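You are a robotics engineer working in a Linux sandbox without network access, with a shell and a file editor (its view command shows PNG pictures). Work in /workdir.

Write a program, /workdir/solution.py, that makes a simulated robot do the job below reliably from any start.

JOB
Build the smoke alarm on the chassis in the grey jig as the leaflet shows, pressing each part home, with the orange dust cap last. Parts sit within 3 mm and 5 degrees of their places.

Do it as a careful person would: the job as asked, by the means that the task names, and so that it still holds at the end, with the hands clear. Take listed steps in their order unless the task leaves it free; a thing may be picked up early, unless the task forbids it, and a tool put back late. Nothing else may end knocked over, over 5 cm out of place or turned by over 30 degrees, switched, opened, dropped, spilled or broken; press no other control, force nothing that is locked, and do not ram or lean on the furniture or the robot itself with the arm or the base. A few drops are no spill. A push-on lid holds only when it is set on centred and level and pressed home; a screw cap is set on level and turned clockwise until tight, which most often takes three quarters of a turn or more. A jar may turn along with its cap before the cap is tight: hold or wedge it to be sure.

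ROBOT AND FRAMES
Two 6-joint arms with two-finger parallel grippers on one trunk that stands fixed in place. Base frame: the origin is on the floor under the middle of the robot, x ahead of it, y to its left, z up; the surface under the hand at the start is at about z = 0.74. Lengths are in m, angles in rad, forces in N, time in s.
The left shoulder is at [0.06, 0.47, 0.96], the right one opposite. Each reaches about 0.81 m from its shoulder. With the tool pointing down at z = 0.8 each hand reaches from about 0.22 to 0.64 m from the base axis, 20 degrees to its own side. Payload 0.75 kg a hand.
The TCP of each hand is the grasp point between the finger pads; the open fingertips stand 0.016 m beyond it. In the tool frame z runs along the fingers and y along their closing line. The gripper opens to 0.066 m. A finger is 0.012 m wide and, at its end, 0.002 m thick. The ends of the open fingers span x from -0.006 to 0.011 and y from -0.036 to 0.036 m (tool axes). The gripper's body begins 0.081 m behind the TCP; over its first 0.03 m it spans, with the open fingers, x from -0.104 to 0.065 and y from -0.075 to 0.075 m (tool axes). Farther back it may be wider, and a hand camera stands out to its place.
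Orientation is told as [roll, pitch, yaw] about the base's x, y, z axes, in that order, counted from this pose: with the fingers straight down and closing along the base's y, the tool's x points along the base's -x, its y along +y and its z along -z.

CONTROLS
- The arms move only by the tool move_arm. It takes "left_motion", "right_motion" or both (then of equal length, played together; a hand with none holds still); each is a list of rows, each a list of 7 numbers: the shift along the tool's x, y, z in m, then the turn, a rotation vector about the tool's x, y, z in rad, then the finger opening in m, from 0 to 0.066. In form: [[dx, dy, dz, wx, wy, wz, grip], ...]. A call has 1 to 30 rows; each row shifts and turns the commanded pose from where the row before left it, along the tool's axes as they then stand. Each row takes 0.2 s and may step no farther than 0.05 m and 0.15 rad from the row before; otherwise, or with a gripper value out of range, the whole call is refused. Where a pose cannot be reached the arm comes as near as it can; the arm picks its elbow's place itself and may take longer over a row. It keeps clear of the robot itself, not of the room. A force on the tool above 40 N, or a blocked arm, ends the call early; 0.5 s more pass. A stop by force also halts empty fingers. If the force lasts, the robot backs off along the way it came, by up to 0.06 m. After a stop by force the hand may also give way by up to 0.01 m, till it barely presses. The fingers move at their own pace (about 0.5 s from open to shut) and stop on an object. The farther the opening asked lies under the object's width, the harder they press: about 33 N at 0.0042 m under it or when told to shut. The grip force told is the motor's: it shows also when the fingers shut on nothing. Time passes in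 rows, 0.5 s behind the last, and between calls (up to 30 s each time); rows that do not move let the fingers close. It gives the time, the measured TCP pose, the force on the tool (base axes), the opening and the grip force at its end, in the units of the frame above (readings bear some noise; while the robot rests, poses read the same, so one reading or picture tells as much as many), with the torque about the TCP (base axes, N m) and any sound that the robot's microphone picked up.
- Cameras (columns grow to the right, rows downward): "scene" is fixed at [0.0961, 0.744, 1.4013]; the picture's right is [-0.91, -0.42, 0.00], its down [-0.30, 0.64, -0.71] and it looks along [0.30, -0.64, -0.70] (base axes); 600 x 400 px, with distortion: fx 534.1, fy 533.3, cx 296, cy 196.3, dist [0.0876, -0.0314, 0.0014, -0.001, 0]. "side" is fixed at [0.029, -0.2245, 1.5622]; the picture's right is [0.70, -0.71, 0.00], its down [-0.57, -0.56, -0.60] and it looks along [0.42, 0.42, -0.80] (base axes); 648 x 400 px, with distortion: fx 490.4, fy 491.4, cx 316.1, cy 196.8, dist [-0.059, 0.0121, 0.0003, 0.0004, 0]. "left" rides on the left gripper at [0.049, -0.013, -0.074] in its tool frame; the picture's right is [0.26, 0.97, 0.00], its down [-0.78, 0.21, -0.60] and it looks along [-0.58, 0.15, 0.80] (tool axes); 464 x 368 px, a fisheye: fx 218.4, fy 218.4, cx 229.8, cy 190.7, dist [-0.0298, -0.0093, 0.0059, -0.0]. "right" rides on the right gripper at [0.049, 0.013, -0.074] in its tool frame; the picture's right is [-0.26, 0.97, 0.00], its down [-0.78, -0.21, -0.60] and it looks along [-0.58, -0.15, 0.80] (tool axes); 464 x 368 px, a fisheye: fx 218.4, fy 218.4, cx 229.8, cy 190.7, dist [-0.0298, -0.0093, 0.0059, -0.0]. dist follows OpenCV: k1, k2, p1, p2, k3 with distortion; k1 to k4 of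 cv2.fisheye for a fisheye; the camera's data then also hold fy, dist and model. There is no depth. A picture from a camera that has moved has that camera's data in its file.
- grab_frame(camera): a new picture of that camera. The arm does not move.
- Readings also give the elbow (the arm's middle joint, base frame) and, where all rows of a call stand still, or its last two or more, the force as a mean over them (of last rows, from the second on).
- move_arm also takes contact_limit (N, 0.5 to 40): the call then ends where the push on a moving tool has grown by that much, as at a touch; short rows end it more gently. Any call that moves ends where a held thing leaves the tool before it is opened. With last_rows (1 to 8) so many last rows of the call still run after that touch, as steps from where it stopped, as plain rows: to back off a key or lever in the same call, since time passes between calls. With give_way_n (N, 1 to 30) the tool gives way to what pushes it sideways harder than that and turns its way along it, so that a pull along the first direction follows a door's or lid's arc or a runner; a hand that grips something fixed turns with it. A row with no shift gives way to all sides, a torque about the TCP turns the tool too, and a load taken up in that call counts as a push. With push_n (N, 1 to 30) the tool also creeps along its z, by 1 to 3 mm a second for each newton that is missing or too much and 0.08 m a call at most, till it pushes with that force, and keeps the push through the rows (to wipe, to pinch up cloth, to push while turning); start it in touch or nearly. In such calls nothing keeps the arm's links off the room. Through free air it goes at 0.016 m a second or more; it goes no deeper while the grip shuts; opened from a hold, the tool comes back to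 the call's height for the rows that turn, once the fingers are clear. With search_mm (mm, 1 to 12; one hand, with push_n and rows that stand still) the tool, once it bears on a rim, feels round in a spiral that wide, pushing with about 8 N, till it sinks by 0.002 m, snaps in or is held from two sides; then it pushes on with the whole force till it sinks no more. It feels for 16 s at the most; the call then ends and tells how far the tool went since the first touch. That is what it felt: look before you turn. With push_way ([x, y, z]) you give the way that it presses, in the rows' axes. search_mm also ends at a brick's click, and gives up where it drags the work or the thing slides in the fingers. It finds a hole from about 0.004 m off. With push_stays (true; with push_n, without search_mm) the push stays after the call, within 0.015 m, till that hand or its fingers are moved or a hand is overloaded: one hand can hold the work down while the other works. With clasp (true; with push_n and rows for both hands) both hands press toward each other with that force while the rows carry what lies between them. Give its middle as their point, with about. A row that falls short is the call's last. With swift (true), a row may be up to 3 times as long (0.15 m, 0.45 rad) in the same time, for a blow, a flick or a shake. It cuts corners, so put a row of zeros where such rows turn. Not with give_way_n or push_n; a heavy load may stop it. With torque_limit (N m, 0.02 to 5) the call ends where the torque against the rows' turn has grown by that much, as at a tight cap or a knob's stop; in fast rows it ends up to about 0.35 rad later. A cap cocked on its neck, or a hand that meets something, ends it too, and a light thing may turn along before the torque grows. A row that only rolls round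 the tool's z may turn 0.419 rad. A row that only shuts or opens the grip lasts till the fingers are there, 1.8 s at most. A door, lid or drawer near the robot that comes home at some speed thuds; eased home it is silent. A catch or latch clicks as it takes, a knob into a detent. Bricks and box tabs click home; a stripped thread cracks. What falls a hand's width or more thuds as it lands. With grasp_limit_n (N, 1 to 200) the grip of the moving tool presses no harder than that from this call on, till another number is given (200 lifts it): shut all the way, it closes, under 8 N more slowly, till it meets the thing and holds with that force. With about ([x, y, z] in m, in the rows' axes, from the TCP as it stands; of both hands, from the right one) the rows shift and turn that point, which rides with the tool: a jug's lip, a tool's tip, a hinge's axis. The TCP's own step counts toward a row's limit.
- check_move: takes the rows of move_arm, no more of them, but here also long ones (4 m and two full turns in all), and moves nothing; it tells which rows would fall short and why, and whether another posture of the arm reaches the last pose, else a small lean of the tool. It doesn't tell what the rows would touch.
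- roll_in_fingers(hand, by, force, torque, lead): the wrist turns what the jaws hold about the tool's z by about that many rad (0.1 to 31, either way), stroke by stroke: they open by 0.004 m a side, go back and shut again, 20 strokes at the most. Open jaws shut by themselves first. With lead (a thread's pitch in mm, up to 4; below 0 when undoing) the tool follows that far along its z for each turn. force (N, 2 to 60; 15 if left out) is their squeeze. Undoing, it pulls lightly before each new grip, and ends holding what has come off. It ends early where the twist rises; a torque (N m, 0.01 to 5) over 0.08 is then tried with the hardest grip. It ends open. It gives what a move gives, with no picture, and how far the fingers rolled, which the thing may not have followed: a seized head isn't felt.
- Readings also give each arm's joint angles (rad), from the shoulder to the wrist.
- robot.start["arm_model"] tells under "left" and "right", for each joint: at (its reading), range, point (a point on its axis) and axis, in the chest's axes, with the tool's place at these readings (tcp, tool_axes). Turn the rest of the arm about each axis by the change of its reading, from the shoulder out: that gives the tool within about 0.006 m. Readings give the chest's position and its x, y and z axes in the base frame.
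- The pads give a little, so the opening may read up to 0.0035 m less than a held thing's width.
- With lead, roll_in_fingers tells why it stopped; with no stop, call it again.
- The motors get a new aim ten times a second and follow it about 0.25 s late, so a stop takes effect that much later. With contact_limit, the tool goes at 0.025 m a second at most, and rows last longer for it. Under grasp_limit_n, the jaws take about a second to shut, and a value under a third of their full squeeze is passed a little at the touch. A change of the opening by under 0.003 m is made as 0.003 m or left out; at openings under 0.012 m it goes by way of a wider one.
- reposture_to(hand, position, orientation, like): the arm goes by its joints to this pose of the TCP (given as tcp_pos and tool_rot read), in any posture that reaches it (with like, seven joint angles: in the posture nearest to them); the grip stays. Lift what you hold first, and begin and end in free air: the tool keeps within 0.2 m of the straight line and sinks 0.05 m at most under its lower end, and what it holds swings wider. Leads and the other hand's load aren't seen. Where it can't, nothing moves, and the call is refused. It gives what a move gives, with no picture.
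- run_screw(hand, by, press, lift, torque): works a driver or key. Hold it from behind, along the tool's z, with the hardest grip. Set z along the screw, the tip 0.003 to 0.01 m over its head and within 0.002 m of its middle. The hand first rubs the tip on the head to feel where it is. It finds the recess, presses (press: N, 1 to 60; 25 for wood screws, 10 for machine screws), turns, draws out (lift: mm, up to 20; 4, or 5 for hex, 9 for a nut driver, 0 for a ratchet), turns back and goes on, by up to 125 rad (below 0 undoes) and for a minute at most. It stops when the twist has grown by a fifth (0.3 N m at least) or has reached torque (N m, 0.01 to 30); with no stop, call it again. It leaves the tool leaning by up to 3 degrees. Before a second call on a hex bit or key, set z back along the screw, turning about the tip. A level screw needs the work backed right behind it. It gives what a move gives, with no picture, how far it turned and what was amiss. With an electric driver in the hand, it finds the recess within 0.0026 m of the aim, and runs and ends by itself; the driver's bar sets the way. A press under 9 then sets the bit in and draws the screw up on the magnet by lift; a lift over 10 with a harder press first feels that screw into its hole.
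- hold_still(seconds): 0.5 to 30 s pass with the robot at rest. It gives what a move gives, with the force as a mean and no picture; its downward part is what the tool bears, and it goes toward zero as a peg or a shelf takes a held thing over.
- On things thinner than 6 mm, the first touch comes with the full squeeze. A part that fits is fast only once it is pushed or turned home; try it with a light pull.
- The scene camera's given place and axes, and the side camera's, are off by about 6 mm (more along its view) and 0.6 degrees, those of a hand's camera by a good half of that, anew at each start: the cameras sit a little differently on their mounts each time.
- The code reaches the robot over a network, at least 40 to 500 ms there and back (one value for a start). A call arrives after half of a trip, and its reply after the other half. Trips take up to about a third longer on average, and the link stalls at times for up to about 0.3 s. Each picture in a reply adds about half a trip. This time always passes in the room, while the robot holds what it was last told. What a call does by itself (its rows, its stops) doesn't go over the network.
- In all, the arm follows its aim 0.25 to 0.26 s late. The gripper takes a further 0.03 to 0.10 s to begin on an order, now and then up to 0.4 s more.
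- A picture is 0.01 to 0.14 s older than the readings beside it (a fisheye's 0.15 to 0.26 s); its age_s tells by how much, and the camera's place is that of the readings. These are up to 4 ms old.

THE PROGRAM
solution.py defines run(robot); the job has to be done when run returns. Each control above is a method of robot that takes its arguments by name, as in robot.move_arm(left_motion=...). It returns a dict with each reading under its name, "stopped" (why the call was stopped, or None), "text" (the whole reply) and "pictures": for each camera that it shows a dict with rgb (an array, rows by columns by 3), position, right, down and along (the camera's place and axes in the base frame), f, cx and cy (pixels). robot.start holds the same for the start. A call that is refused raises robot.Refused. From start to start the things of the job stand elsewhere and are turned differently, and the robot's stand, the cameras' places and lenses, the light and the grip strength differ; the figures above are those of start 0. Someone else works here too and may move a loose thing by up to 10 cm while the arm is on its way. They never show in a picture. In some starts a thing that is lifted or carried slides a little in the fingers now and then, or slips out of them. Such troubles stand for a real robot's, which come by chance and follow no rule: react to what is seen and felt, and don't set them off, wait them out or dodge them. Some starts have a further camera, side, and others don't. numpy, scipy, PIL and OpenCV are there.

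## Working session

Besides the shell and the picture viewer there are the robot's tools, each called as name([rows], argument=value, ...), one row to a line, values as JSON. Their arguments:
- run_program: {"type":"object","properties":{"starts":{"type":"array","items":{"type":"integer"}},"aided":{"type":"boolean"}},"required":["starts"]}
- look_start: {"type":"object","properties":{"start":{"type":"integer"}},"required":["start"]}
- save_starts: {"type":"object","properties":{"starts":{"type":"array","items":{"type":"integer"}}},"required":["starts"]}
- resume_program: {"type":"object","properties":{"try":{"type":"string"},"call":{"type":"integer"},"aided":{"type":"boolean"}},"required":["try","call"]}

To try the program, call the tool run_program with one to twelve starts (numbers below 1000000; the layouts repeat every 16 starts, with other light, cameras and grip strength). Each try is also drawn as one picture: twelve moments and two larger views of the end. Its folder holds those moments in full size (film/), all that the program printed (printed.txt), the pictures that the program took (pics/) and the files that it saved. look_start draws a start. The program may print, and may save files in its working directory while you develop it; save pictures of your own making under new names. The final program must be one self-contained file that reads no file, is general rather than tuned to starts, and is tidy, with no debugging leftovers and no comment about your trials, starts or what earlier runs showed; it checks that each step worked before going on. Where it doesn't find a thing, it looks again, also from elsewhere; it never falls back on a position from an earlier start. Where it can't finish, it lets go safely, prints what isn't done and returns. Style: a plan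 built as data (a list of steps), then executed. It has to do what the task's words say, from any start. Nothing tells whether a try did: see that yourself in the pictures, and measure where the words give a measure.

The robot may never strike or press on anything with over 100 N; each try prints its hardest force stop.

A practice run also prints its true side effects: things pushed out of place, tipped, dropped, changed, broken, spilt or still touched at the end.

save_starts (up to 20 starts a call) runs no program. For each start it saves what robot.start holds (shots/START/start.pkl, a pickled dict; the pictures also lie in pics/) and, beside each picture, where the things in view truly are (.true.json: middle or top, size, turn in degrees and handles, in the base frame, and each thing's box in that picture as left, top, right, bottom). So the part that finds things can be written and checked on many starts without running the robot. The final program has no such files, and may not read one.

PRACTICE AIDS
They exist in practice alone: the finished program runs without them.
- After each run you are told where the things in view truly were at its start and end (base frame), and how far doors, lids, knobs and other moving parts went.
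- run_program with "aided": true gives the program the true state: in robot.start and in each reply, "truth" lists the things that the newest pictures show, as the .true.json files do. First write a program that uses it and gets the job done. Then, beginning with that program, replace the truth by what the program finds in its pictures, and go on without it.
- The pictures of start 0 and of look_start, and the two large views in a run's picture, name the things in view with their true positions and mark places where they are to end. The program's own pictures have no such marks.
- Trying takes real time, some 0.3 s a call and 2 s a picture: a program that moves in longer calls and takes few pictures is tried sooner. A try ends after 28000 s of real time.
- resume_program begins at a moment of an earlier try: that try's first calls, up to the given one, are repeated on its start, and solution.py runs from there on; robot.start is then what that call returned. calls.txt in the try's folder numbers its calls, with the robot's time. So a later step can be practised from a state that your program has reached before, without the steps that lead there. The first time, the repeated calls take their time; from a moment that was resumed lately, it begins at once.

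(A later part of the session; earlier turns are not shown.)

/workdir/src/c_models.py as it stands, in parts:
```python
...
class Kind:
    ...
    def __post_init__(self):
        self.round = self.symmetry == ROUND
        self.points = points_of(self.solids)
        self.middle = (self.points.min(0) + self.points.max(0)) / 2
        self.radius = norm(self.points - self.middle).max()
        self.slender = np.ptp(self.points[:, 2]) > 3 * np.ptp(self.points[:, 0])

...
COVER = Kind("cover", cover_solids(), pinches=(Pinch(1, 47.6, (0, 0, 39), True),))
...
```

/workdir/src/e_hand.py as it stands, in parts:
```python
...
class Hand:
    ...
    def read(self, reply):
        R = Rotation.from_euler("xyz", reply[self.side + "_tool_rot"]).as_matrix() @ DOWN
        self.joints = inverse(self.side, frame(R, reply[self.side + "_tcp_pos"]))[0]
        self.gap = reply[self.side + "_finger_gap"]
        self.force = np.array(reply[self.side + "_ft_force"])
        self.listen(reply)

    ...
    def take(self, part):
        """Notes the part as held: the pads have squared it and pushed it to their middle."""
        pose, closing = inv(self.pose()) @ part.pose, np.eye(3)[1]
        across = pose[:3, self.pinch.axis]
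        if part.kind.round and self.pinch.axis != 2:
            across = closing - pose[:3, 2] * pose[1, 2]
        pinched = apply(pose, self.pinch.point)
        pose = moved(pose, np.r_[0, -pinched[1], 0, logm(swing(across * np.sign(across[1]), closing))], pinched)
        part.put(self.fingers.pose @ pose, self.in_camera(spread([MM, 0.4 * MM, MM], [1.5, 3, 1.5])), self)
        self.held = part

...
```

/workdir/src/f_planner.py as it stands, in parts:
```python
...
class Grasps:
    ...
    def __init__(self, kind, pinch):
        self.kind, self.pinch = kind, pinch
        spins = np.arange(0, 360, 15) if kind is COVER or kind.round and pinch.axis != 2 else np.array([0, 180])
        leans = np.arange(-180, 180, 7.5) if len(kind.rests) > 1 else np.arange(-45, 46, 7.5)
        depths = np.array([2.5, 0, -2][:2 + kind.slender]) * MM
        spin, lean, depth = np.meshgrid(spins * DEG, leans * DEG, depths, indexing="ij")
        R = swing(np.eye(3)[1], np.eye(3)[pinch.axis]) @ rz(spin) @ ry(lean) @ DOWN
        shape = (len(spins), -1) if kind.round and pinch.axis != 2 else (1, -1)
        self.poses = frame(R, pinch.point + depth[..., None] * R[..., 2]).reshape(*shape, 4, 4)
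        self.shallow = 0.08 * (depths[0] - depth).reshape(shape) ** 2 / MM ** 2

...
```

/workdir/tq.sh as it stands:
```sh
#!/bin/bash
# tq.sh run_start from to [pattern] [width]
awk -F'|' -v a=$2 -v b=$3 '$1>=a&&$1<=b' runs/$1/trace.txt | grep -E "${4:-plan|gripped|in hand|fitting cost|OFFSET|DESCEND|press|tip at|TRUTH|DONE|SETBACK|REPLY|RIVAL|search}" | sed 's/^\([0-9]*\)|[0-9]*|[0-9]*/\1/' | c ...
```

run_program(starts=[17,19,20,29,27,31], aided=true)

```text
start 17: the program ran to its end; ended at 912 s after 703 calls; force stops 0; side effects: none; picture: runs/021_start17/film.png
truly, at the start (base frame, m): insect screen middle [0.451, -0.083, 0.755], turned -74.0 degrees; test plunger middle [0.358, 0.116, 0.756], turned 150.0 degrees; red light pipe middle [0.363, -0.104, 0.761], turned 93.0 degrees; small circuit board middle [0.349, -0.043, 0.762], turned -154.0 degrees; blue light emitter middle [0.274, -0.004, 0.746], turned -14.0 degrees; yellow light sensor middle [0.414, -0.142, 0.744], turned -172.0 degrees; lithium cell middle [0.572, -0.053, 0.748], turned 172.0 degrees; brass horn middle [0.353, 0.148, 0.747], turned -163.0 degrees; smoke chamber middle [0.473, -0.013, 0.759], turned -103.0 degrees; alarm cover middle [0.501, 0.235, 0.764], turned -118.0 degrees; orange dust cap middle [0.349, 0.227, 0.75], turned 94.0 degrees; pink parts holder middle [0.392, -0.072, 0.747], turned -87.0 degrees; pink board rest middle [0.275, 0.22, 0.747], turned -90.0 degrees; alarm chassis middle [0.47, 0.09, 0.758], turned -90.0 degrees; standby battery middle [0.525, -0.42, 0.771], turned -88.0 degrees; main circuit board middle [0.415, -0.465, 0.769], turned -90.0 degrees
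truly, at the end (base frame, m): insect screen middle [0.47, 0.091, 0.774], turned -135.0 degrees; test plunger middle [0.358, 0.116, 0.756], turned 150.0 degrees; red light pipe middle [0.363, -0.105, 0.761], turned 93.0 degrees; small circuit board middle [0.47, 0.091, 0.767], turned -91.0 degrees; blue light emitter middle [0.274, -0.004, 0.746], turned -14.0 degrees; yellow light sensor middle [0.414, -0.142, 0.744], turned -172.0 degrees; lithium cell middle [0.47, 0.121, 0.771], turned -91.0 degrees; brass horn middle [0.47, 0.06, 0.769], turned -171.0 degrees; smoke chamber middle [0.47, 0.09, 0.775], turned -122.0 degrees; alarm cover middle [0.501, 0.235, 0.764], turned -118.0 degrees; orange dust cap middle [0.349, 0.227, 0.75], turned 94.0 degrees; red tape gun middle [0.423, 0.462, 0.769], turned 5.0 degrees; main circuit board middle [0.415, -0.465, 0.769], turned -90.0 degrees; dark board rest middle [0.415, -0.465, 0.747], turned -90.0 degrees; standby battery middle [0.525, -0.42, 0.771], turned -88.0 degrees; pink board rest middle [0.275, 0.22, 0.747], turned -90.0 degrees
truly, parts that move: brown shipping carton right bottom flap turns from 90 (shut) to 0 (open) degrees: -0 at the start, -0 to -0 on the way, -0 at the end

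start 19: the program ran to its end; ended at 1704 s after 1186 calls; force stops 0; side effects: none; picture: runs/021_start19/film.png
truly, at the start (base frame, m): insect screen middle [0.377, -0.003, 0.755], turned 108.0 degrees; test plunger middle [0.616, -0.084, 0.756], turned 58.0 degrees; red light pipe middle [0.41, -0.046, 0.761], turned 90.0 degrees; small circuit board middle [0.596, 0.382, 0.747], turned -22.0 degrees; blue light emitter middle [0.3, -0.07, 0.744], turned -42.0 degrees; yellow light sensor middle [0.5, 0.001, 0.75], turned 12.0 degrees; lithium cell middle [0.374, -0.092, 0.751], turned 136.0 degrees; brass horn middle [0.635, 0.151, 0.747], turned -180.0 degrees; smoke chamber middle [0.445, -0.041, 0.759], turned 83.0 degrees; alarm cover middle [0.464, 0.299, 0.764], turned 81.0 degrees; orange dust cap middle [0.326, 0.162, 0.75], turned -92.0 degrees; pink parts holder middle [0.44, -0.015, 0.747], turned -90.0 degrees; pink board rest middle [0.325, 0.27, 0.747], turned -90.0 degrees; alarm chassis middle [0.52, 0.14, 0.758], turned -90.0 degrees; main circuit board middle [0.465, -0.415, 0.769], turned -90.0 degrees; standby battery middle [0.575, -0.37, 0.771], turned -88.0 degrees
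truly, at the end (base frame, m): insect screen middle [0.376, -0.004, 0.755], turned 108.0 degrees; test plunger middle [0.616, -0.084, 0.756], turned 58.0 degrees; red light pipe middle [0.409, -0.047, 0.761], turned 90.0 degrees; small circuit board middle [0.52, 0.14, 0.767], turned -90.0 degrees; blue light emitter middle [0.3, -0.07, 0.744], turned -42.0 degrees; yellow light sensor middle [0.499, 0.0, 0.75], turned 12.0 degrees; lithium cell middle [0.574, 0.243, 0.748], turned 67.0 degrees; brass horn middle [0.52, 0.109, 0.769], turned 81.0 degrees; smoke chamber middle [0.52, 0.14, 0.775], turned 161.0 degrees; alarm cover middle [0.464, 0.299, 0.764], turned 81.0 degrees; orange dust cap middle [0.326, 0.162, 0.75], turned -92.0 degrees; main circuit board middle [0.465, -0.415, 0.769], turned -90.0 degrees; pink board rest middle [0.325, 0.27, 0.747], turned -90.0 degrees; dark board rest middle [0.465, -0.415, 0.747], turned -90.0 degrees; red tape gun middle [0.474, 0.512, 0.769], turned 5.0 degrees; standby battery middle [0.575, -0.37, 0.771], turned -88.0 degrees
truly, parts that move: brown shipping carton right bottom flap turns from 90 (shut) to 0 (open) degrees: -0 at the start, -0 to -0 on the way, -0 at the end
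FAILED insect screen a hand did not get where it was sent
FAILED cell the cell cannot go in as it is held

start 20: the program ran to its end; ended at 1816 s after 1541 calls; force stops 0; side effects: none; picture: runs/021_start20/film.png
truly, at the start (base frame, m): insect screen middle [0.611, -0.17, 0.749], turned -157.0 degrees; test plunger middle [0.395, 0.201, 0.756], turned -142.0 degrees; red light pipe middle [0.41, -0.246, 0.761], turned 90.0 degrees; small circuit board middle [0.343, 0.007, 0.755], turned -76.0 degrees; blue light emitter middle [0.309, -0.1, 0.744], turned 30.0 degrees; yellow light sensor middle [0.409, -0.127, 0.744], turned 142.0 degrees; lithium cell middle [0.543, -0.232, 0.754], turned -13.0 degrees; brass horn middle [0.553, 0.058, 0.747], turned 96.0 degrees; smoke chamber middle [0.604, 0.15, 0.753], turned 23.0 degrees; alarm cover middle [0.505, 0.164, 0.764], turned -89.0 degrees; orange dust cap middle [0.442, 0.051, 0.75], turned 82.0 degrees; pink parts holder middle [0.44, -0.215, 0.747], turned -90.0 degrees; pink board rest middle [0.329, 0.068, 0.747], turned -86.0 degrees; alarm chassis middle [0.52, -0.06, 0.758], turned -90.0 degrees; main circuit board middle [0.465, -0.615, 0.769], turned -90.0 degrees; standby battery middle [0.575, -0.57, 0.771], turned -88.0 degrees
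truly, at the end (base frame, m): insect screen middle [0.611, -0.17, 0.749], turned -157.0 degrees; test plunger middle [0.487, -0.04, 0.773], turned -108.0 degrees; red light pipe middle [0.487, -0.079, 0.772], turned 161.0 degrees; small circuit board middle [0.343, 0.007, 0.755], turned -76.0 degrees; blue light emitter middle [0.309, -0.1, 0.744], turned 30.0 degrees; yellow light sensor middle [0.409, -0.127, 0.744], turned 142.0 degrees; lithium cell middle [0.543, -0.232, 0.754], turned -13.0 degrees; brass horn middle [0.553, 0.058, 0.747], turned 96.0 degrees; smoke chamber middle [0.604, 0.15, 0.753], turned 23.0 degrees; alarm cover middle [0.439, 0.154, 0.764], turned 46.0 degrees; orange dust cap middle [0.439, 0.154, 0.781], turned 149.0 degrees; brown shipping carton right bottom flap middle [0.338, 0.54, 0.745], turned to -0.0 degrees (shut 90.0, open 0.0); red tape gun middle [0.474, 0.312, 0.769], turned 5.0 degrees; brown shipping carton back bottom flap middle [0.334, 0.575, 0.752], turned to 0.0 degrees (shut 90.0, open 0.0); pink parts holder middle [0.44, -0.215, 0.747], turned -90.0 degrees; main circuit board middle [0.465, -0.615, 0.769], turned -90.0 degrees
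truly, parts that move: brown shipping carton right bottom flap turns from 90 (shut) to 0 (open) degrees: -0 at the start, -0 to -0 on the way, -0 at the end; brown shipping carton back bottom flap turns from 90 (shut) to 0 (open) degrees: 0 at the start, 0 to 0 on the way, 0 at the end; brown shipping carton right wall turns from 90 (shut) to 0 (open) degrees: 2 at the start, 2 to 2 on the way, 2 at the end; brown shipping carton back wall turns from 90 (shut) to 0 (open) degrees: 178 at the start, 178 to 178 on the way, 178 at the end; brown shipping carton back top flap turns from 90 (shut) to 0 (open) degrees: 0 at the start, 0 to 0 on the way, 0 at the end; brown shipping carton right top flap turns from 90 (shut) to 0 (open) degrees: -0 at the start, -0 to -0 on the way, -0 at the end
FAILED cover the cover is not where it was

start 29: the program ran to its end; ended at 918 s after 540 calls; force stops 0; side effects: none; picture: runs/021_start29/film.png
truly, at the start (base frame, m): insect screen middle [0.411, 0.015, 0.755], turned 156.0 degrees; test plunger middle [0.436, 0.225, 0.756], turned 157.0 degrees; red light pipe middle [0.41, -0.046, 0.761], turned 90.0 degrees; small circuit board middle [0.342, 0.131, 0.747], turned 173.0 degrees; blue light emitter middle [0.419, 0.302, 0.744], turned -99.0 degrees; yellow light sensor middle [0.419, 0.124, 0.744], turned -101.0 degrees; lithium cell middle [0.281, -0.04, 0.748], turned 41.0 degrees; brass horn middle [0.434, -0.104, 0.747], turned 82.0 degrees; smoke chamber middle [0.603, -0.074, 0.753], turned 162.0 degrees; alarm cover middle [0.528, 0.314, 0.764], turned 147.0 degrees; orange dust cap middle [0.364, 0.375, 0.75], turned 103.0 degrees; pink parts holder middle [0.44, -0.015,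 0.747], turned -90.0 degrees; alarm chassis middle [0.52, 0.14, 0.758], turned -90.0 degrees; pink board rest middle [0.325, 0.27, 0.747], turned -90.0 degrees; red tape gun middle [0.473, 0.512, 0.769], turned 5.0 degrees; alarm leaflet middle [0.766, 0.194, 0.873], turned -90.0 degrees
truly, at the end (base frame, m): insect screen middle [0.411, 0.015, 0.755], turned 156.0 degrees; test plunger middle [0.436, 0.225, 0.756], turned 157.0 degrees; red light pipe middle [0.41, -0.046, 0.761], turned 90.0 degrees; small circuit board middle [0.342, 0.131, 0.747], turned 173.0 degrees; blue light emitter middle [0.419, 0.302, 0.744], turned -99.0 degrees; yellow light sensor middle [0.419, 0.124, 0.744], turned -101.0 degrees; lithium cell middle [0.281, -0.04, 0.748], turned 41.0 degrees; brass horn middle [0.434, -0.104, 0.747], turned 82.0 degrees; smoke chamber middle [0.603, -0.074, 0.753], turned 162.0 degrees; alarm cover middle [0.505, 0.308, 0.764], turned -143.0 degrees; orange dust cap middle [0.505, 0.308, 0.781], turned 91.0 degrees; main circuit board middle [0.465, -0.415, 0.769], turned -90.0 degrees; pink board rest middle [0.325, 0.27, 0.747], turned -90.0 degrees; dark board rest middle [0.465, -0.415, 0.747], turned -90.0 degrees; red tape gun middle [0.473, 0.512, 0.769], turned 5.0 degrees; standby battery middle [0.575, -0.37, 0.771], turned -88.0 degrees
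truly, parts that move: brown shipping carton right bottom flap turns from 90 (shut) to 0 (open) degrees: -0 at the start, -0 to -0 on the way, -0 at the end
FAILED cover the cover is not where it was

start 27: the program ran to its end; ended at 808 s after 516 calls; force stops 0; side effects: none; picture: runs/021_start27/film.png
truly, at the start (base frame, m): insect screen middle [0.497, -0.142, 0.753], turned 157.0 degrees; test plunger middle [0.32, 0.118, 0.756], turned 27.0 degrees; red light pipe middle [0.39, -0.099, 0.761], turned 89.0 degrees; small circuit board middle [0.361, 0.302, 0.747], turned 97.0 degrees; blue light emitter middle [0.337, 0.198, 0.744], turned 124.0 degrees; yellow light sensor middle [0.236, 0.113, 0.744], turned 38.0 degrees; lithium cell middle [0.373, 0.123, 0.748], turned -81.0 degrees; brass horn middle [0.564, 0.157, 0.747], turned -35.0 degrees; smoke chamber middle [0.581, 0.041, 0.753], turned 174.0 degrees; alarm cover middle [0.547, 0.243, 0.764], turned -86.0 degrees; orange dust cap middle [0.306, 0.056, 0.75], turned 18.0 degrees; pink parts holder middle [0.421, -0.068, 0.747], turned -91.0 degrees; pink board rest middle [0.275, 0.22, 0.747], turned -90.0 degrees; red tape gun middle [0.423, 0.462, 0.769], turned 5.0 degrees; alarm chassis middle [0.47, 0.09, 0.758], turned -90.0 degrees; alarm leaflet middle [0.72, 0.103, 0.873], turned -89.0 degrees
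truly, at the end (base frame, m): insect screen middle [0.497, -0.142, 0.753], turned 157.0 degrees; test plunger middle [0.32, 0.118, 0.756], turned 27.0 degrees; red light pipe middle [0.39, -0.099, 0.761], turned 89.0 degrees; small circuit board middle [0.47, 0.091, 0.767], turned -91.0 degrees; blue light emitter middle [0.477, 0.09, 0.77], turned 89.0 degrees; yellow light sensor middle [0.464, 0.09, 0.77], turned 89.0 degrees; lithium cell middle [0.373, 0.123, 0.748], turned -81.0 degrees; brass horn middle [0.564, 0.157, 0.747], turned -35.0 degrees; smoke chamber middle [0.581, 0.041, 0.753], turned 174.0 degrees; alarm cover middle [0.547, 0.243, 0.764], turned -86.0 degrees; orange dust cap middle [0.306, 0.056, 0.75], turned 18.0 degrees; main circuit board middle [0.415, -0.465, 0.769], turned -90.0 degrees; red tape gun middle [0.423, 0.462, 0.769], turned 5.0 degrees; dark board rest middle [0.415, -0.465, 0.747], turned -90.0 degrees; standby battery middle [0.525, -0.42, 0.771], turned -88.0 degrees; pink board rest middle [0.275, 0.22, 0.747], turned -90.0 degrees
truly, parts that move: brown shipping carton right bottom flap turns from 90 (shut) to 0 (open) degrees: -0 at the start, -0 to -0 on the way, -0 at the end

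start 31: the program ran to its end; ended at 2023 s after 1633 calls; force stops 0; side effects: ab chassis was pushed out of place; picture: runs/021_start31/film.png
truly, at the start (base frame, m): insect screen middle [0.326, 0.034, 0.749], turned -166.0 degrees; test plunger middle [0.357, 0.141, 0.756], turned 50.0 degrees; red light pipe middle [0.406, -0.105, 0.761], turned 89.0 degrees; small circuit board middle [0.374, 0.331, 0.747], turned 87.0 degrees; blue light emitter middle [0.53, -0.057, 0.75], turned -64.0 degrees; yellow light sensor middle [0.547, -0.086, 0.75], turned 93.0 degrees; lithium cell middle [0.566, 0.106, 0.748], turned -3.0 degrees; brass horn middle [0.258, 0.049, 0.747], turned 156.0 degrees; smoke chamber middle [0.558, 0.053, 0.753], turned -173.0 degrees; alarm cover middle [0.503, 0.245, 0.764], turned -52.0 degrees; orange dust cap middle [0.381, 0.216, 0.75], turned -95.0 degrees; pink board rest middle [0.275, 0.22, 0.747], turned -90.0 degrees; pink parts holder middle [0.437, -0.075, 0.747], turned -91.0 degrees; alarm chassis middle [0.47, 0.09, 0.758], turned -90.0 degrees
truly, at the end (base frame, m): insect screen middle [0.326, 0.034, 0.749], turned -166.0 degrees; test plunger middle [0.308, 0.129, 0.765], turned 63.0 degrees; red light pipe middle [0.437, 0.072, 0.768], turned -142.0 degrees; small circuit board middle [0.374, 0.331, 0.747], turned 87.0 degrees; blue light emitter middle [0.529, -0.057, 0.75], turned -64.0 degrees; yellow light sensor middle [0.545, -0.086, 0.75], turned 92.0 degrees; lithium cell middle [0.566, 0.106, 0.748], turned -3.0 degrees; brass horn middle [0.258, 0.049, 0.747], turned 156.0 degrees; smoke chamber middle [0.558, 0.053, 0.753], turned -173.0 degrees; alarm cover middle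 [0.501, 0.295, 0.764], turned -157.0 degrees; orange dust cap middle [0.501, 0.295, 0.781], turned -82.0 degrees; main circuit board middle [0.415, -0.465, 0.769], turned -90.0 degrees; red tape gun middle [0.424, 0.462, 0.769], turned 5.0 degrees; dark board rest middle [0.415, -0.465, 0.747], turned -90.0 degrees; standby battery middle [0.525, -0.42, 0.771], turned -88.0 degrees; pink board rest middle [0.275, 0.22, 0.747], turned -90.0 degrees
truly, parts that move: brown shipping carton right bottom flap turns from 90 (shut) to 0 (open) degrees: -0 at the start, -0 to -0 on the way, -0 at the end; brown shipping carton right wall turns from 90 (shut) to 0 (open) degrees: 2 at the start, 2 to 2 on the way, 2 at the end
FAILED light pipe the light pipe is not where it was
FAILED cover the cover is not where it was
```

```bash
cd /workdir; ./tq.sh 021_start29 0 90 'plan|gripped|in hand|fitting cost|OFFSET|DESCEND|press|tip at|TRUTH|DONE|SETBACK|REPLY|RIVAL|search|fit .*cover|SLID' | head -70
```

```text
27   fit 27 cover  px 3.96 e 0.83 c 0.79 d [0.1 -0.2 0.9] [0.5 -1.1 -0.1]
27 TRUTH cover [528 314 24] 147 0 est-truth [0.3 -1 0.6] z axis [-0 -0.01 1]
27 plan cover left cost 0.42 0.03 via False
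28   fit 28 cover  px 3.44 e 0.89 c 0.94 d [-1.1 0.1 0.9] [0.1 0.9 -0.1]
29   fit 29 cover  px 2.09 e 0.86 c 0.93 d [-0.1 0.3 0.5] [0 0.4 -0.1]
30   fit 30 cover  px 2.16 e 0.82 c 0.91 d [-0.2 0.1 0.5] [-0.1 0.2 -0.1]
30 gripped 44.3 hand in part [0.59 0.6 35.49] [0.82 0.17 1.01] lean 0.76
31   fit 31 cover held px 4.23 e 0.3 c 0.57 d [1.5 -0.8 -5.6] [-3.4 -2.6 -0.3]
32   fit 32 cover held px 6.48 e 0.25 c 0.6 d [0.8 -0.6 -3.7] [-2.4 1.5 -0.8]
32   fit 32 cover held px 17.77 e 0.26 c 0.6 d [1.1 -0.9 -4.6] [-3 -1.1 -0.2]
32 SETBACK the cover has turned in the fingers 
33   fit 33 cover held px 6.94 e 0.36 c 0.62 d [1 -0.1 -2.6] [-2.6 -1.7 -2]
33 SLID? 3.2 0.36
34   fit 34 cover held px 8.98 e 0.4 c 0.62 d [0.6 0.1 -2] [-3.3 -0.1 -1.9]
34   fit 34 cover held px 17.77 e 0.39 c 0.58 d [0.3 -0.1 -1.7] [-3.7 0.1 -1.6]
35   fit 35 cover  px 7.17 e 0.45 c 0.63 d [0.1 -0.4 -3.9] [0.6 -0.1 8.3]
36   fit 36 cover  px 3.79 e 0.82 c 0.8 d [0.1 -0.6 2] [0.1 -0.9 0]
36 TRUTH cover [507 308 24] -173 0 est-truth [0.4 -1.3 0.6] z axis [-0 -0 1]
36 plan cover left cost 0.32 0.17 via False
37   fit 37 cover  px 3.08 e 0.84 c 0.86 d [-0.2 0.3 -0.5] [0.4 0.2 0]
38   fit 38 cover  px 2.1 e 0.81 c 0.83 d [0 0.1 -0.1] [0.1 0.1 -0.1]
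39   fit 39 cover  px 2.16 e 0.78 c 0.82 d [0.3 0.3 0] [-0.1 -0.1 0.1]
39 gripped 44.6 hand in part [0.45 0.68 35.22] [0.31 0.4 1.3] lean 6.89
40   fit 40 cover held px 4.28 e 0.28 c 0.58 d [0.3 -1.9 -3.1] [-2.6 -1.8 -0.2]
41   fit 41 cover held px 6.56 e 0.39 c 0.64 d [0.5 -1.6 -2.8] [-1.4 -0.9 -3.6]
41   fit 41 cover held px 17.99 e 0.38 c 0.64 d [0.5 -1.5 -2.7] [-1.3 -0.6 -4.6]
41 SETBACK the cover has turned in the fingers 
42   fit 42 cover held px 7.03 e 0.34 c 0.64 d [2.3 -0.4 -2.8] [2 -4.2 -3.8]
42 SLID? 5 0.34
43   fit 43 cover held px 9.09 e 0.34 c 0.63 d [2.2 -0.3 -2.7] [2.3 -4.1 -4]
43   fit 43 cover held px 17.99 e 0.44 c 0.64 d [0.1 0.1 -0.9] [-2.7 -0.3 -13.8]
44   fit 44 cover  px 7.08 e 0.47 c 0.59 d [-1 0.5 -2.8] [-3.6 -5.8 -12.2]
45   fit 45 cover  px 3.61 e 0.88 c 0.93 d [0.5 0.3 1.2] [0.9 -0.7 0.1]
45 TRUTH cover [507 308 24] -98 0 est-truth [1.1 -1.5 0.6] z axis [-0 -0 1]
45 plan cover left cost 0.2 0.07 via False
46   fit 46 cover  px 3.17 e 0.86 c 0.89 d [-0.4 0.5 -0.2] [0.1 0.3 0.3]
47   fit 47 cover  px 2.05 e 0.83 c 0.87 d [-0.1 0.2 0.3] [-0.1 0.4 0.3]
48   fit 48 cover  px 2.11 e 0.74 c 0.84 d [0.2 0.1 0.3] [0 -0.6 0.1]
48 gripped 44.3 hand in part [-0.11 -0.13 36.28] [0.37 -0.32 0.24] lean 7.03
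49   fit 49 cover held px 4.23 e 0.36 c 0.66 d [0.9 0.3 -3.8] [-0.9 -1.7 0.8]
50   fit 50 cover held px 6.48 e 0.33 c 0.68 d [0.7 0.2 -3.5] [-1.4 -0.5 -1.2]
50   fit 50 cover held px 17.76 e 0.32 c 0.66 d [1 -0.2 -3.8] [-1 -1 -0.8]
50 SETBACK the cover has turned in the fingers 
51   fit 51 cover held px 6.94 e 0.4 c 0.68 d [1.1 0.1 -2.9] [-0.6 -2.8 -1.2]
51 SLID? 3.49 0.4
52   fit 52 cover held px 8.97 e 0.4 c 0.67 d [1.3 0.2 -3.2] [-1.2 -2.4 -1]
52   fit 52 cover held px 17.76 e 0.42 c 0.64 d [1.1 0.2 -3] [-1.2 -2.5 -1.1]
53   fit 53 cover  px 6.95 e 0.48 c 0.62 d [-0.5 0.1 -3.6] [0.4 -1 -0.9]
54   fit 54 cover  px 3.65 e 0.81 c 0.81 d [-0.3 -1.3 1.2] [0.2 -0.1 -0.1]
54 TRUTH cover [505 308 24] -83 0 est-truth [-0 -1.4 0.6] z axis [0 -0 1]
54 plan cover left cost 0.21 0.07 via False
55   fit 55 cover  px 3.23 e 0.84 c 0.86 d [-0.2 1 -0.5] [0.1 0.3 0.2]
56   fit 56 cover  px 2.16 e 0.8 c 0.83 d [-0 0.3 0] [-0.4 0.6 0.1]
57   fit 57 cover  px 2.09 e 0.71 c 0.81 d [0 0.2 -0.4] [-0.2 -0 0.2]
57 gripped 44.6 hand in part [-0.12 0.19 36.39] [0.15 -0.18 0.13] lean 7.29
58   fit 58 cover held px 4.23 e 0.4 c 0.58 d [1.8 0.2 -2.4] [1.8 -3.1 -3.6]
59   fit 59 cover held px 6.48 e 0.5 c 0.65 d [0.3 0.4 -1.2] [-1.7 -1.3 -13.2]
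59   fit 59 cover held px 17.77 e 0.48 c 0.59 d [0.4 0.5 -1.2] [-1 -0.9 -13.8]
59 SETBACK the cover has turned in the fingers 
60   fit 60 cover held px 6.94 e 0.49 c 0.69 d [0.1 0.2 -0.9] [-3 -0.1 -13]
60 SLID? 13.68 0.49
61   fit 61 cover held px 8.98 e 0.37 c 0.63 d [1.5 -0.2 -2.5] [-0.4 -2.2 -3.9]
61   fit 61 cover held px 17.77 e 0.46 c 0.64 d [-0.2 0 -0.6] [-4.1 0.3 -13.8]
62   fit 62 cover  px 6.91 e 0.47 c 0.6 d [-1.4 0.6 -2.2] [-3.3 -5.5 -11.6]
63   fit 63 cover  px 3.52 e 0.8 c 0.78 d [0.2 -0.2 1.1] [0.5 0.2 -0.5]
63 TRUTH cover [507 309 24] -98 0 est-truth [0 -1.2 0.6] z axis [0 -0 1]
63 plan cover left cost 0.39 0.1 via False
64   fit 64 cover  px 3.23 e 0.89 c 0.93 d [-0.8 0.3 0.3] [-0.6 0.5 0.3]
65   fit 65 cover  px 2.02 e 0.86 c 0.89 d [-0.1 -0.1 0.2] [-0.4 0.3 0.1]
66   fit 66 cover  px 2.18 e 0.82 c 0.86 d [-0.1 0.1 0.1] [-0.1 0.1 0.2]
```

```bash
cd /workdir; ls runs/021_start29/fits | sed -n 30,50p; python - <<'E'
import cv2,numpy as np
ims=[cv2.imread(f'runs/021_start29/fits/{n}_cover.jpg') for n in ('030','031','032')]
w=max(i.shape[1] for i in ims)
cv2.imwrite('v/a.png',cv2.resize(np.vstack([np.pad(i,((0,4),(0,w-i.shape[1]),(0,0))) for i in ims]),None,fx=1.6,fy=1.6,interpolation=cv2.INTER_CUBIC))
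E
```

```text
042_cover.jpg
043_cover.jpg
044_cover.jpg
045_cover.jpg
046_cover.jpg
047_cover.jpg
048_cover.jpg
049_cover.jpg
050_cover.jpg
051_cover.jpg
052_cover.jpg
053_cover.jpg
054_cover.jpg
055_cover.jpg
056_cover.jpg
057_cover.jpg
058_cover.jpg
059_cover.jpg
060_cover.jpg
061_cover.jpg
062_cover.jpg
```

View /workdir/v/a.png

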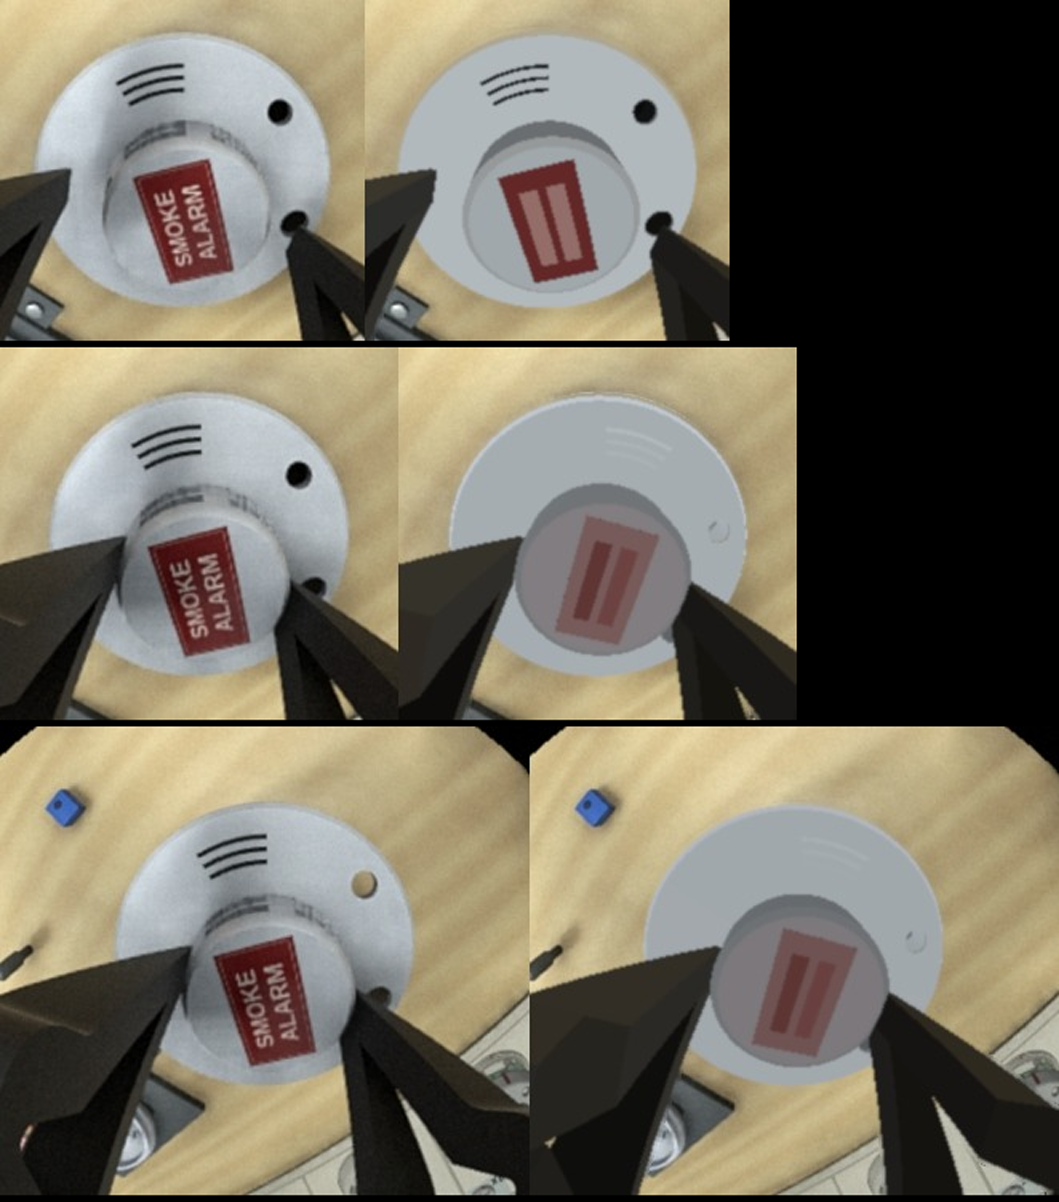

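```bash
cd /workdir; python - <<'E'
p='src/c_models.py'; s=open(p).read()
s=s.replace("""        self.slender = np.ptp""","""        for pinch in self.pinches:
            pinch.round = pinch.thin_walled or self.round and pinch.axis != 2
        self.slender = np.ptp""")
open(p,'w').write(s)
p='src/e_hand.py'; s=open(p).read()
s=s.replace("        if part.kind.round and self.pinch.axis != 2:\n","        if self.pinch.round:\n")
open(p,'w').write(s)
p='src/f_planner.py'; s=open(p).read()
s=s.replace("spins = np.arange(0, 360, 15) if kind is COVER or kind.round and pinch.axis != 2 else np.array([0, 180])","spins = np.arange(0, 360, 15 if pinch.round else 180)")
s=s.replace("if kind.round and pinch.axis != 2 else (1, -1)","if kind.round and pinch.round else (1, -1)")
open(p,'w').write(s)
E
./tq.sh 021_start31 0 135 'plan|gripped|in hand|fitting cost|OFFSET|DESCEND|DEPTH|press|tip at|TRUTH|truth|DONE|SETBACK|REPLY|RIVAL|search|SLID' 120 | head -120
```

```text
27 TRUTH test plunger [357 141 16] 50 0 est-truth [-0.3 0.2 -0.1] z axis [0 0 1]
27 plan test plunger left cost 0 0 via False
30 gripped 7.6 hand in part [-1.39 0.71 19.99] [1.38 -0.73 -0.49] lean 0.58
32 in hand [-1.01 0.05 -2.15] [0.05 -0.01 -1] 7.6
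32   truth test plunger [355 142 45] 50 1 est-truth [1 0.5 -0.5] z axis [-0.03 0.02 1]
32 fitting cost 0.02 lean 2.95
33 OFFSET [-1.9 -0.6 36.78] 0.03 False
33   truth test plunger [434 109 71] 50 3 est-truth [0.4 0 -1.3] z axis [0 -0 1]
33 SLID? 0.62 0.96
34 OFFSET [-0.3 -0.6 23.49] 0.07 False
34   truth test plunger [436 109 57] 50 3 est-truth [-0.1 0 -0.6] z axis [0 -0 1]
34 SLID? 1.37 0.95
34 DESCEND [0 0 0]
35 OFFSET [0.52 -0.54 21.01] 0.35 False
35   truth test plunger [436 109 55] 50 2 est-truth [0.7 0.1 -1.1] z axis [-0 0 1]
36 OFFSET [-0.82 1.01 15.72] 0.25 False
36   truth test plunger [435 111 50] 51 3 est-truth [0.5 -0.4 -1.4] z axis [0 -0 1]
37 OFFSET [-1.26 1.29 13.87] 0.47 False
37   truth test plunger [435 111 48] 50 3 est-truth [0.1 -0.1 -1.2] z axis [0.01 -0 1]
38 OFFSET [0.9 -0.78 12.87] 0.44 False
38   truth test plunger [437 109 47] 50 2 est-truth [0.1 -0 -1.2] z axis [0 0.01 1]
39 OFFSET [0.32 -0.17 12.74] 0.4 False
39   truth test plunger [436 110 47] 50 3 est-truth [0.6 -0.5 -1.3] z axis [0 0 1]
40 OFFSET [0.79 -0.35 12.42] 0.46 False
40   truth test plunger [437 109 46] 50 3 est-truth [0.1 0.4 -0.7] z axis [0 0.01 1]
41 OFFSET [-0.96 1.59 11.1] 0.54 False
41   truth test plunger [435 111 45] 50 3 est-truth [0.4 0.2 -1] z axis [0.01 -0 1]
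42 OFFSET [0.09 -0.43 10.98] 0.62 False
42   truth test plunger [436 109 45] 50 3 est-truth [0.4 0.3 -1.1] z axis [0.01 0.01 1]
43 OFFSET [0.22 -0.31 10.14] 0.65 False
43   truth test plunger [436 110 44] 50 3 est-truth [0.6 -0.6 -0.9] z axis [0.01 0.01 1]
44 OFFSET [0.56 -0.34 8.12] 0.69 False
44   truth test plunger [437 109 42] 50 3 est-truth [-0.1 0.4 -1] z axis [0.01 0.01 1]
45 OFFSET [0.86 -0.38 5.02] 0.7 False
45   truth test plunger [437 109 39] 50 3 est-truth [0.2 0.4 -1.1] z axis [0.01 0.01 1]
46 OFFSET [1.37 -0.79 1.96] 0.9 False
46   truth test plunger [437 109 36] 50 2 est-truth [1.6 0.1 -1.1] z axis [0 0.01 1]
47 OFFSET [0.76 -0.15 -1.24] 0.84 False
47   truth test plunger [437 110 33] 50 3 est-truth [0.1 -0.3 -1.3] z axis [0.01 0.01 1]
48 OFFSET [1.01 -0.48 -1.82] 0.96 False
48   truth test plunger [437 109 33] 50 3 est-truth [0.4 0.4 -1.9] z axis [0.01 0.01 1]
49 OFFSET [1.04 -0.67 -2.08] 0.98 False
49   truth test plunger [437 109 33] 50 3 est-truth [0.4 0.2 -2.2] z axis [0.01 0.01 1]
49 press 8 [-2.9 2.9 11.5]
50 OFFSET [0.47 -0.49 -1.52] 1.1 False
50   truth test plunger [436 109 33] 51 3 est-truth [0.9 0.4 -1.6] z axis [0.01 0.01 1]
50 SLID? 1.73 0.89
50 DEPTH [0.47 -0.49 -1.52] False
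52 TRUTH test plunger [436 110 33] 51 0 est-truth [-0.4 -0.8 -2.7] z axis [0.02 0.03 1]
52 DONE test plunger False
52 TRUTH test plunger [436 110 33] 51 0 est-truth [0.2 -0.4 -0.1] z axis [-0 -0 1]
54 TRUTH light pipe [406 -105 21] 89 0 est-truth [-0.4 -0.8 3.1] z axis [-0.03 0.26 0.96]
54 plan light pipe left cost 1.67 1.18 via False
57 gripped 5 hand in part [0.79 -1.02 18.36] [-0.33 0.6 0.07] lean 25.99
59 in hand [1.35 -0.16 -2.34] [-0.24 -0.01 -0.97] 5
59   truth light pipe [406 -107 53] 89 3 est-truth [-1 1 1.3] z axis [-0.11 0.19 0.98]
59 fitting cost 0.42 lean 13.66
60 OFFSET [-1.97 -1.16 37.73] 0.1 False
60   truth light pipe [435 69 68] 91 12 est-truth [-0.9 0.3 2.1] z axis [0 -0 1]
60 SLID? 1.2 0.92
61 OFFSET [0.68 -0.18 22.96] 0.08 False
61   truth light pipe [438 69 53] 92 12 est-truth [-1.2 1.2 2.3] z axis [0 -0 1]
61 SLID? 1.23 0.92
61 DESCEND [0 0 0]
62 OFFSET [1.3 -0.53 22.21] 0.17 False
62   truth light pipe [438 69 52] 92 12 est-truth [-0.6 0.9 2.5] z axis [-0 -0 1]
63 OFFSET [0.32 0.71 17.37] 0.06 False
63   truth light pipe [438 70 47] 92 12 est-truth [-1.6 1.1 2.7] z axis [-0 -0 1]
64 OFFSET [0.61 0.68 15.56] 0.23 False
64   truth light pipe [438 70 46] 92 12 est-truth [-1.3 1.1 1.9] z axis [-0 -0 1]
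65 OFFSET [-2.95 0.85 13.85] 0.74 False
65   truth light pipe [434 70 44] 91 13 est-truth [-0.6 1.3 2.1] z axis [0.01 -0 1]
66 OFFSET [-0.49 1 13.67] 0.21 False
66   truth light pipe [437 71 44] 92 12 est-truth [-1.3 0.4 2] z axis [0 -0 1]
67 OFFSET [0.44 -0.16 13.14] 0.34 False
67   truth light pipe [438 70 43] 92 12 est-truth [-1.5 0.3 2.4] z axis [-0 0 1]
68 OFFSET [1.44 -1.03 12.48] 0.58 False
68   truth light pipe [438 69 43] 92 12 est-truth [-0.5 0.5 1.8] z axis [-0 0.01 1]
69 OFFSET [0.19 -0.3 10.72] 0.33 False
69   truth light pipe [437 70 41] 92 12 est-truth [-0.7 0.2 2] z axis [0 0 1]
70 OFFSET [0.21 -0.39 8.59] 0.34 False
70   truth light pipe [437 70 39] 92 12 est-truth [-0.6 0.1 1.9] z axis [0 0 1]
71 OFFSET [0.27 -0.48 7.1] 0.37 False
71   truth light pipe [438 70 37] 92 12 est-truth [-1.6 0 2.4] z axis [0 0 1]
72 OFFSET [0.67 -0.68 6.82] 0.35 False
72   truth light pipe [438 69 37] 92 12 est-truth [-1.2 0.8 2.1] z axis [0 0 1]
73 OFFSET [1.16 -1.1 6.6] 0.52 False
73   truth light pipe [438 68 37] 92 12 est-truth [-0.7 1.5 1.9] z axis [0 0.01 1]
74 OFFSET [1.2 -1.06 6.52] 0.52 False
74   truth light pipe [438 68 37] 92 12 est-truth [-0.7 1.5 1.8] z axis [0 0.01 1]
74 press 8 [1.4 -1.2 11.9]
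75 OFFSET [1.3 -1.02 6.45] 0.41 False
75   truth light pipe [438 68 37] 92 12 est-truth [-0.6 1.5 1.7] z axis [-0 0 1]
75 SLID? 2.06 0.86
75 DEPTH [1.3 -1.02 6.45] False
76 in hand [1.13 -0.29 -2.04] [-0.28 -0.02 -0.96] 4.6
76   truth light pipe [342 97 48] 92 12 est-truth [-1.3 1.5 1.7] z axis [0.02 -0.03 1]
76 fitting cost 0.6 lean 16.35
77 OFFSET [-3.09 -0.91 35.39] 0.26 False
77   truth light pipe [434 69 66] 92 10 est-truth [-0.9 0.5 1.7] z axis [0 -0.01 1]
77 SLID? 0.55 0.94
78 OFFSET [1.42 -0 22.17] 0.24 False
78   truth light pipe [439 70 53] 93 9 est-truth [-1.5 0.5 1.5] z axis [-0 0 1]
78 SLID? 0.71 0.94
78 DESCEND [0 0 0]
79 OFFSET [1.21 0.33 21.04] 0.17 False
79   truth light pipe [439 71 51] 93 10 est-truth [-1.7 -0.2 2.3] z axis [-0 -0 1]
80 OFFSET [1.38 0.77 18.71] 0.09 False
80   truth light pipe [439 71 49] 93 10 est-truth [-1.5 0.2 2] z axis [-0 -0 1]
81 OFFSET [0.06 1.05 16.96] 0.12 False
81   truth light pipe [437 71 48] 92 10 est-truth [-0.8 0.5 1.3] z axis [0 -0 1]
82 OFFSET [-0.38 1.62 15.51] 0.25 False
82   truth light pipe [437 72 46] 92 10 est-truth [-1.2 0 1.8] z axis [0 -0 1]
83 OFFSET [0.06 0.48 15] 0.33 False
83   truth light pipe [437 70 45] 93 10 est-truth [-0.8 1 2.3] z axis [0 0 1]
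84 OFFSET [-0.57 0.66 13.58] 0.36 False
84   truth light pipe [437 71 44] 93 10 est-truth [-1.4 0.2 1.9] z axis [0 0 1]
85 OFFSET [-0.7 0.75 12.61] 0.43 False
85   truth light pipe [437 71 43] 93 10 est-truth [-1.5 0.2 1.9] z axis [0.01 0 1]
86 OFFSET [1.71 -0.29 13.15] 0.48 False
```

```bash
cd /workdir; ./tq.sh 021_start31 53 59 'fit|rest|recog|TRUTH|in hand' 150; python - <<'E'
import cv2,numpy as np,glob
ims=[cv2.imread(f) for n in ('054','055','056','057','058','059','060') for f in glob.glob(f'runs/021_start31/fits/{n}_pipe.jpg')]
ims=[cv2.resize(i,None,fx=3,fy=3,interpolation=cv2.INTER_CUBIC) for i in ims]
rows=[]
for k in range(0,len(ims),2):
    r=ims[k:k+2]; h=max(i.shape[0] for i in r); rows.append(np.hstack([np.pad(i,((0,h-i.shape[0]+4),(0,8),(0,0))) for i in r]))
w=max(i.shape[1] for i in rows)
cv2.imwrite('v/a.png',np.vstack([np.pad(i,((0,0),(0,w-i.shape[1]),(0,0))) for i in rows]))
E
```

```text
53   recognise light pipe [[0.96 0.96] [0.2 0.28] [0.2 0.28] [0.04 0.17]]
54   fit 54 light pipe  px 12.52 e 0.98 c 0.98 d [0.6 2 2.7] [-14.2 -2.6 1.3]
54 rest light pipe [24.23 16.85] 8.58 [15.15 1.85 0]
54 TRUTH light pipe [406 -105 21] 89 0 est-truth [-0.4 -0.8 3.1] z axis [-0.03 0.26 0.96]
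55   fit 55 light pipe  px 5.39 e 0.97 c 0.98 d [-0 1 -0.1] [7.8 -6.6 -4.8]
56   fit 56 light pipe  px 4.6 e 0.97 c 0.99 d [-0.4 0.4 0.3] [3.4 -5.6 -4.9]
57   fit 57 light pipe  px 4.2 e 0.98 c 0.99 d [0.2 -0 0.7] [-3.1 -7.3 2]
58   fit 58 light pipe held px 2.37 e 0.94 c 0.98 d [-0.1 -0.1 1.2] [-2.8 -7.6 1.6]
59   fit 59 light pipe held px 3.3 e 0.96 c 0.95 d [-1.2 1 -1.1] [6 3.9 -0.2]
59 in hand [1.35 -0.16 -2.34] [-0.24 -0.01 -0.97] 5
59 fitting cost 0.42 lean 13.66
```

View /workdir/v/a.png

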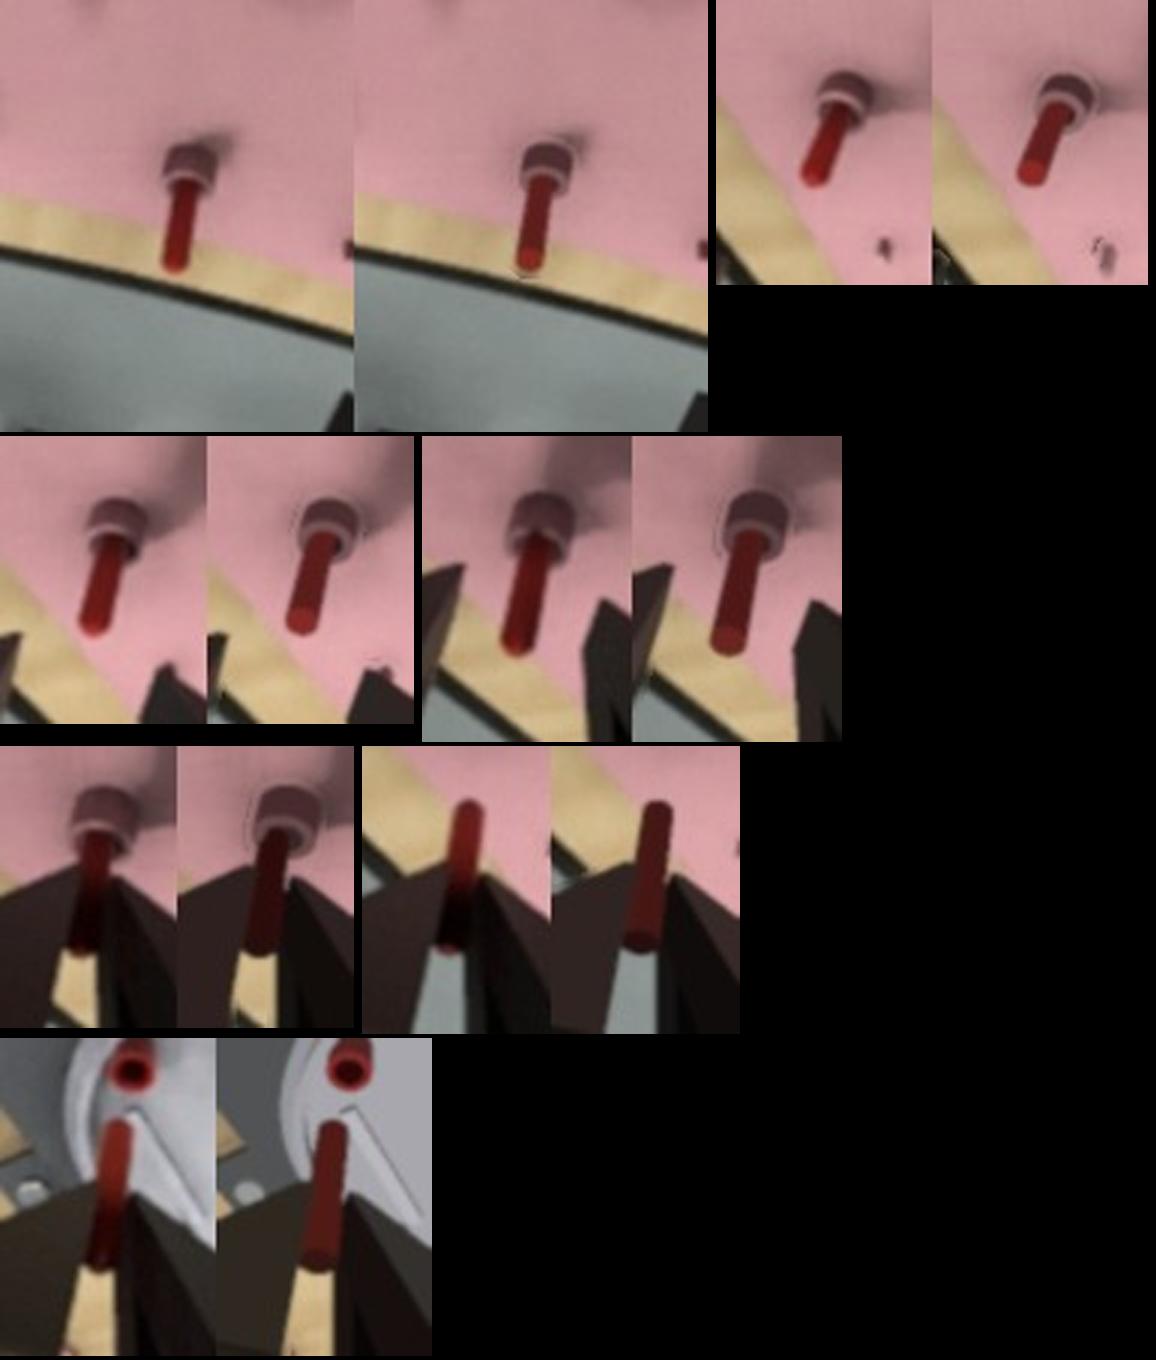

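```bash
cd /workdir; cat rp.py; cat t33.py | head -30
```

```text
"offline replay of logged fits"
import sys,pickle,glob,json,types,os
sys.path.insert(0,'/workdir/src')
import builtins; builtins.trace=builtins.trace_fit=lambda *a,**k:None
from j_fitter import *
import c_models
np.set_printoptions(precision=2,suppress=True,sign=' ',linewidth=170)
KINDS={k.name:k for k in vars(c_models).values() if isinstance(k,Kind)}
class Run:
    def __init__(s,name):
        s.name=name; s.fits=pickle.load(open(f'runs/{name}/fits.pkl','rb'))
        s.F=[f for f in sorted(glob.glob(f'runs/{name}/pics/*.png'),key=lambda f:int(f.split('/')[-1].split('_')[0])) if not f.split('/')[-1].startswith('000') and ('left' in f or 'right' in f)]
    def view(s,f):
        p=s.F[f['n']-1]; j=json.load(open(p[:-4]+'.json')); j['rgb']=cv2.imread(p)[:,:,::-1].copy(); v=View(j); v.stated=f['camera']; v.fingers=finger_solids(f['gap']); return v
    def matcher(s,f,solids=None,pose=None,margin=16,swap={}):
        v=s.view(f); k=KINDS[f['name']]
        bodies=[(swap.get(n) or KINDS[n].solids[int(n in('parts holder','board rest')):],P) for n,P in f['others']]+[(v.fingers,f['fingers'])]
        return Matcher(v,solids or k.solids,k.middle,f['pose'] if pose is None else pose,bodies,margin,UP if k.round else None)
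def overlay(m,pose,z=3):
    P=100*m.paint(m.drawn(pose),2,0.2)**(1/GAMMA)
    return cv2.resize(np.clip(np.hstack([m.real,P])[:,:,::-1]*1.3,0,255).astype(np.uint8),None,fx=z,fy=z,interpolation=cv2.INTER_CUBIC)
from rp import *
import collections
for name in sys.argv[1:]:
    R=Run(name); D=collections.defaultdict(list)
    for f in R.fits:
        if f['held'] and f['name']!='fingers':
            k=KINDS[f['name']]; H=inv(f['fingers']); a,b=H@f['expected'],H@f['pose']
            D[f['name']].append('%d:%s %.0f° e%.2f'%(f['n'],(apply(b,k.middle)-apply(a,k.middle)).__mul__(1e3).round(1).tolist(),angle_between(a[:3,2],b[:3,2])/DEG,f['edges']))
    for k in D:
        if k!='circuit board': print(name[-2:],k,' '.join(D[k][:13]).replace(', ',',').replace('e0.','e'))
```

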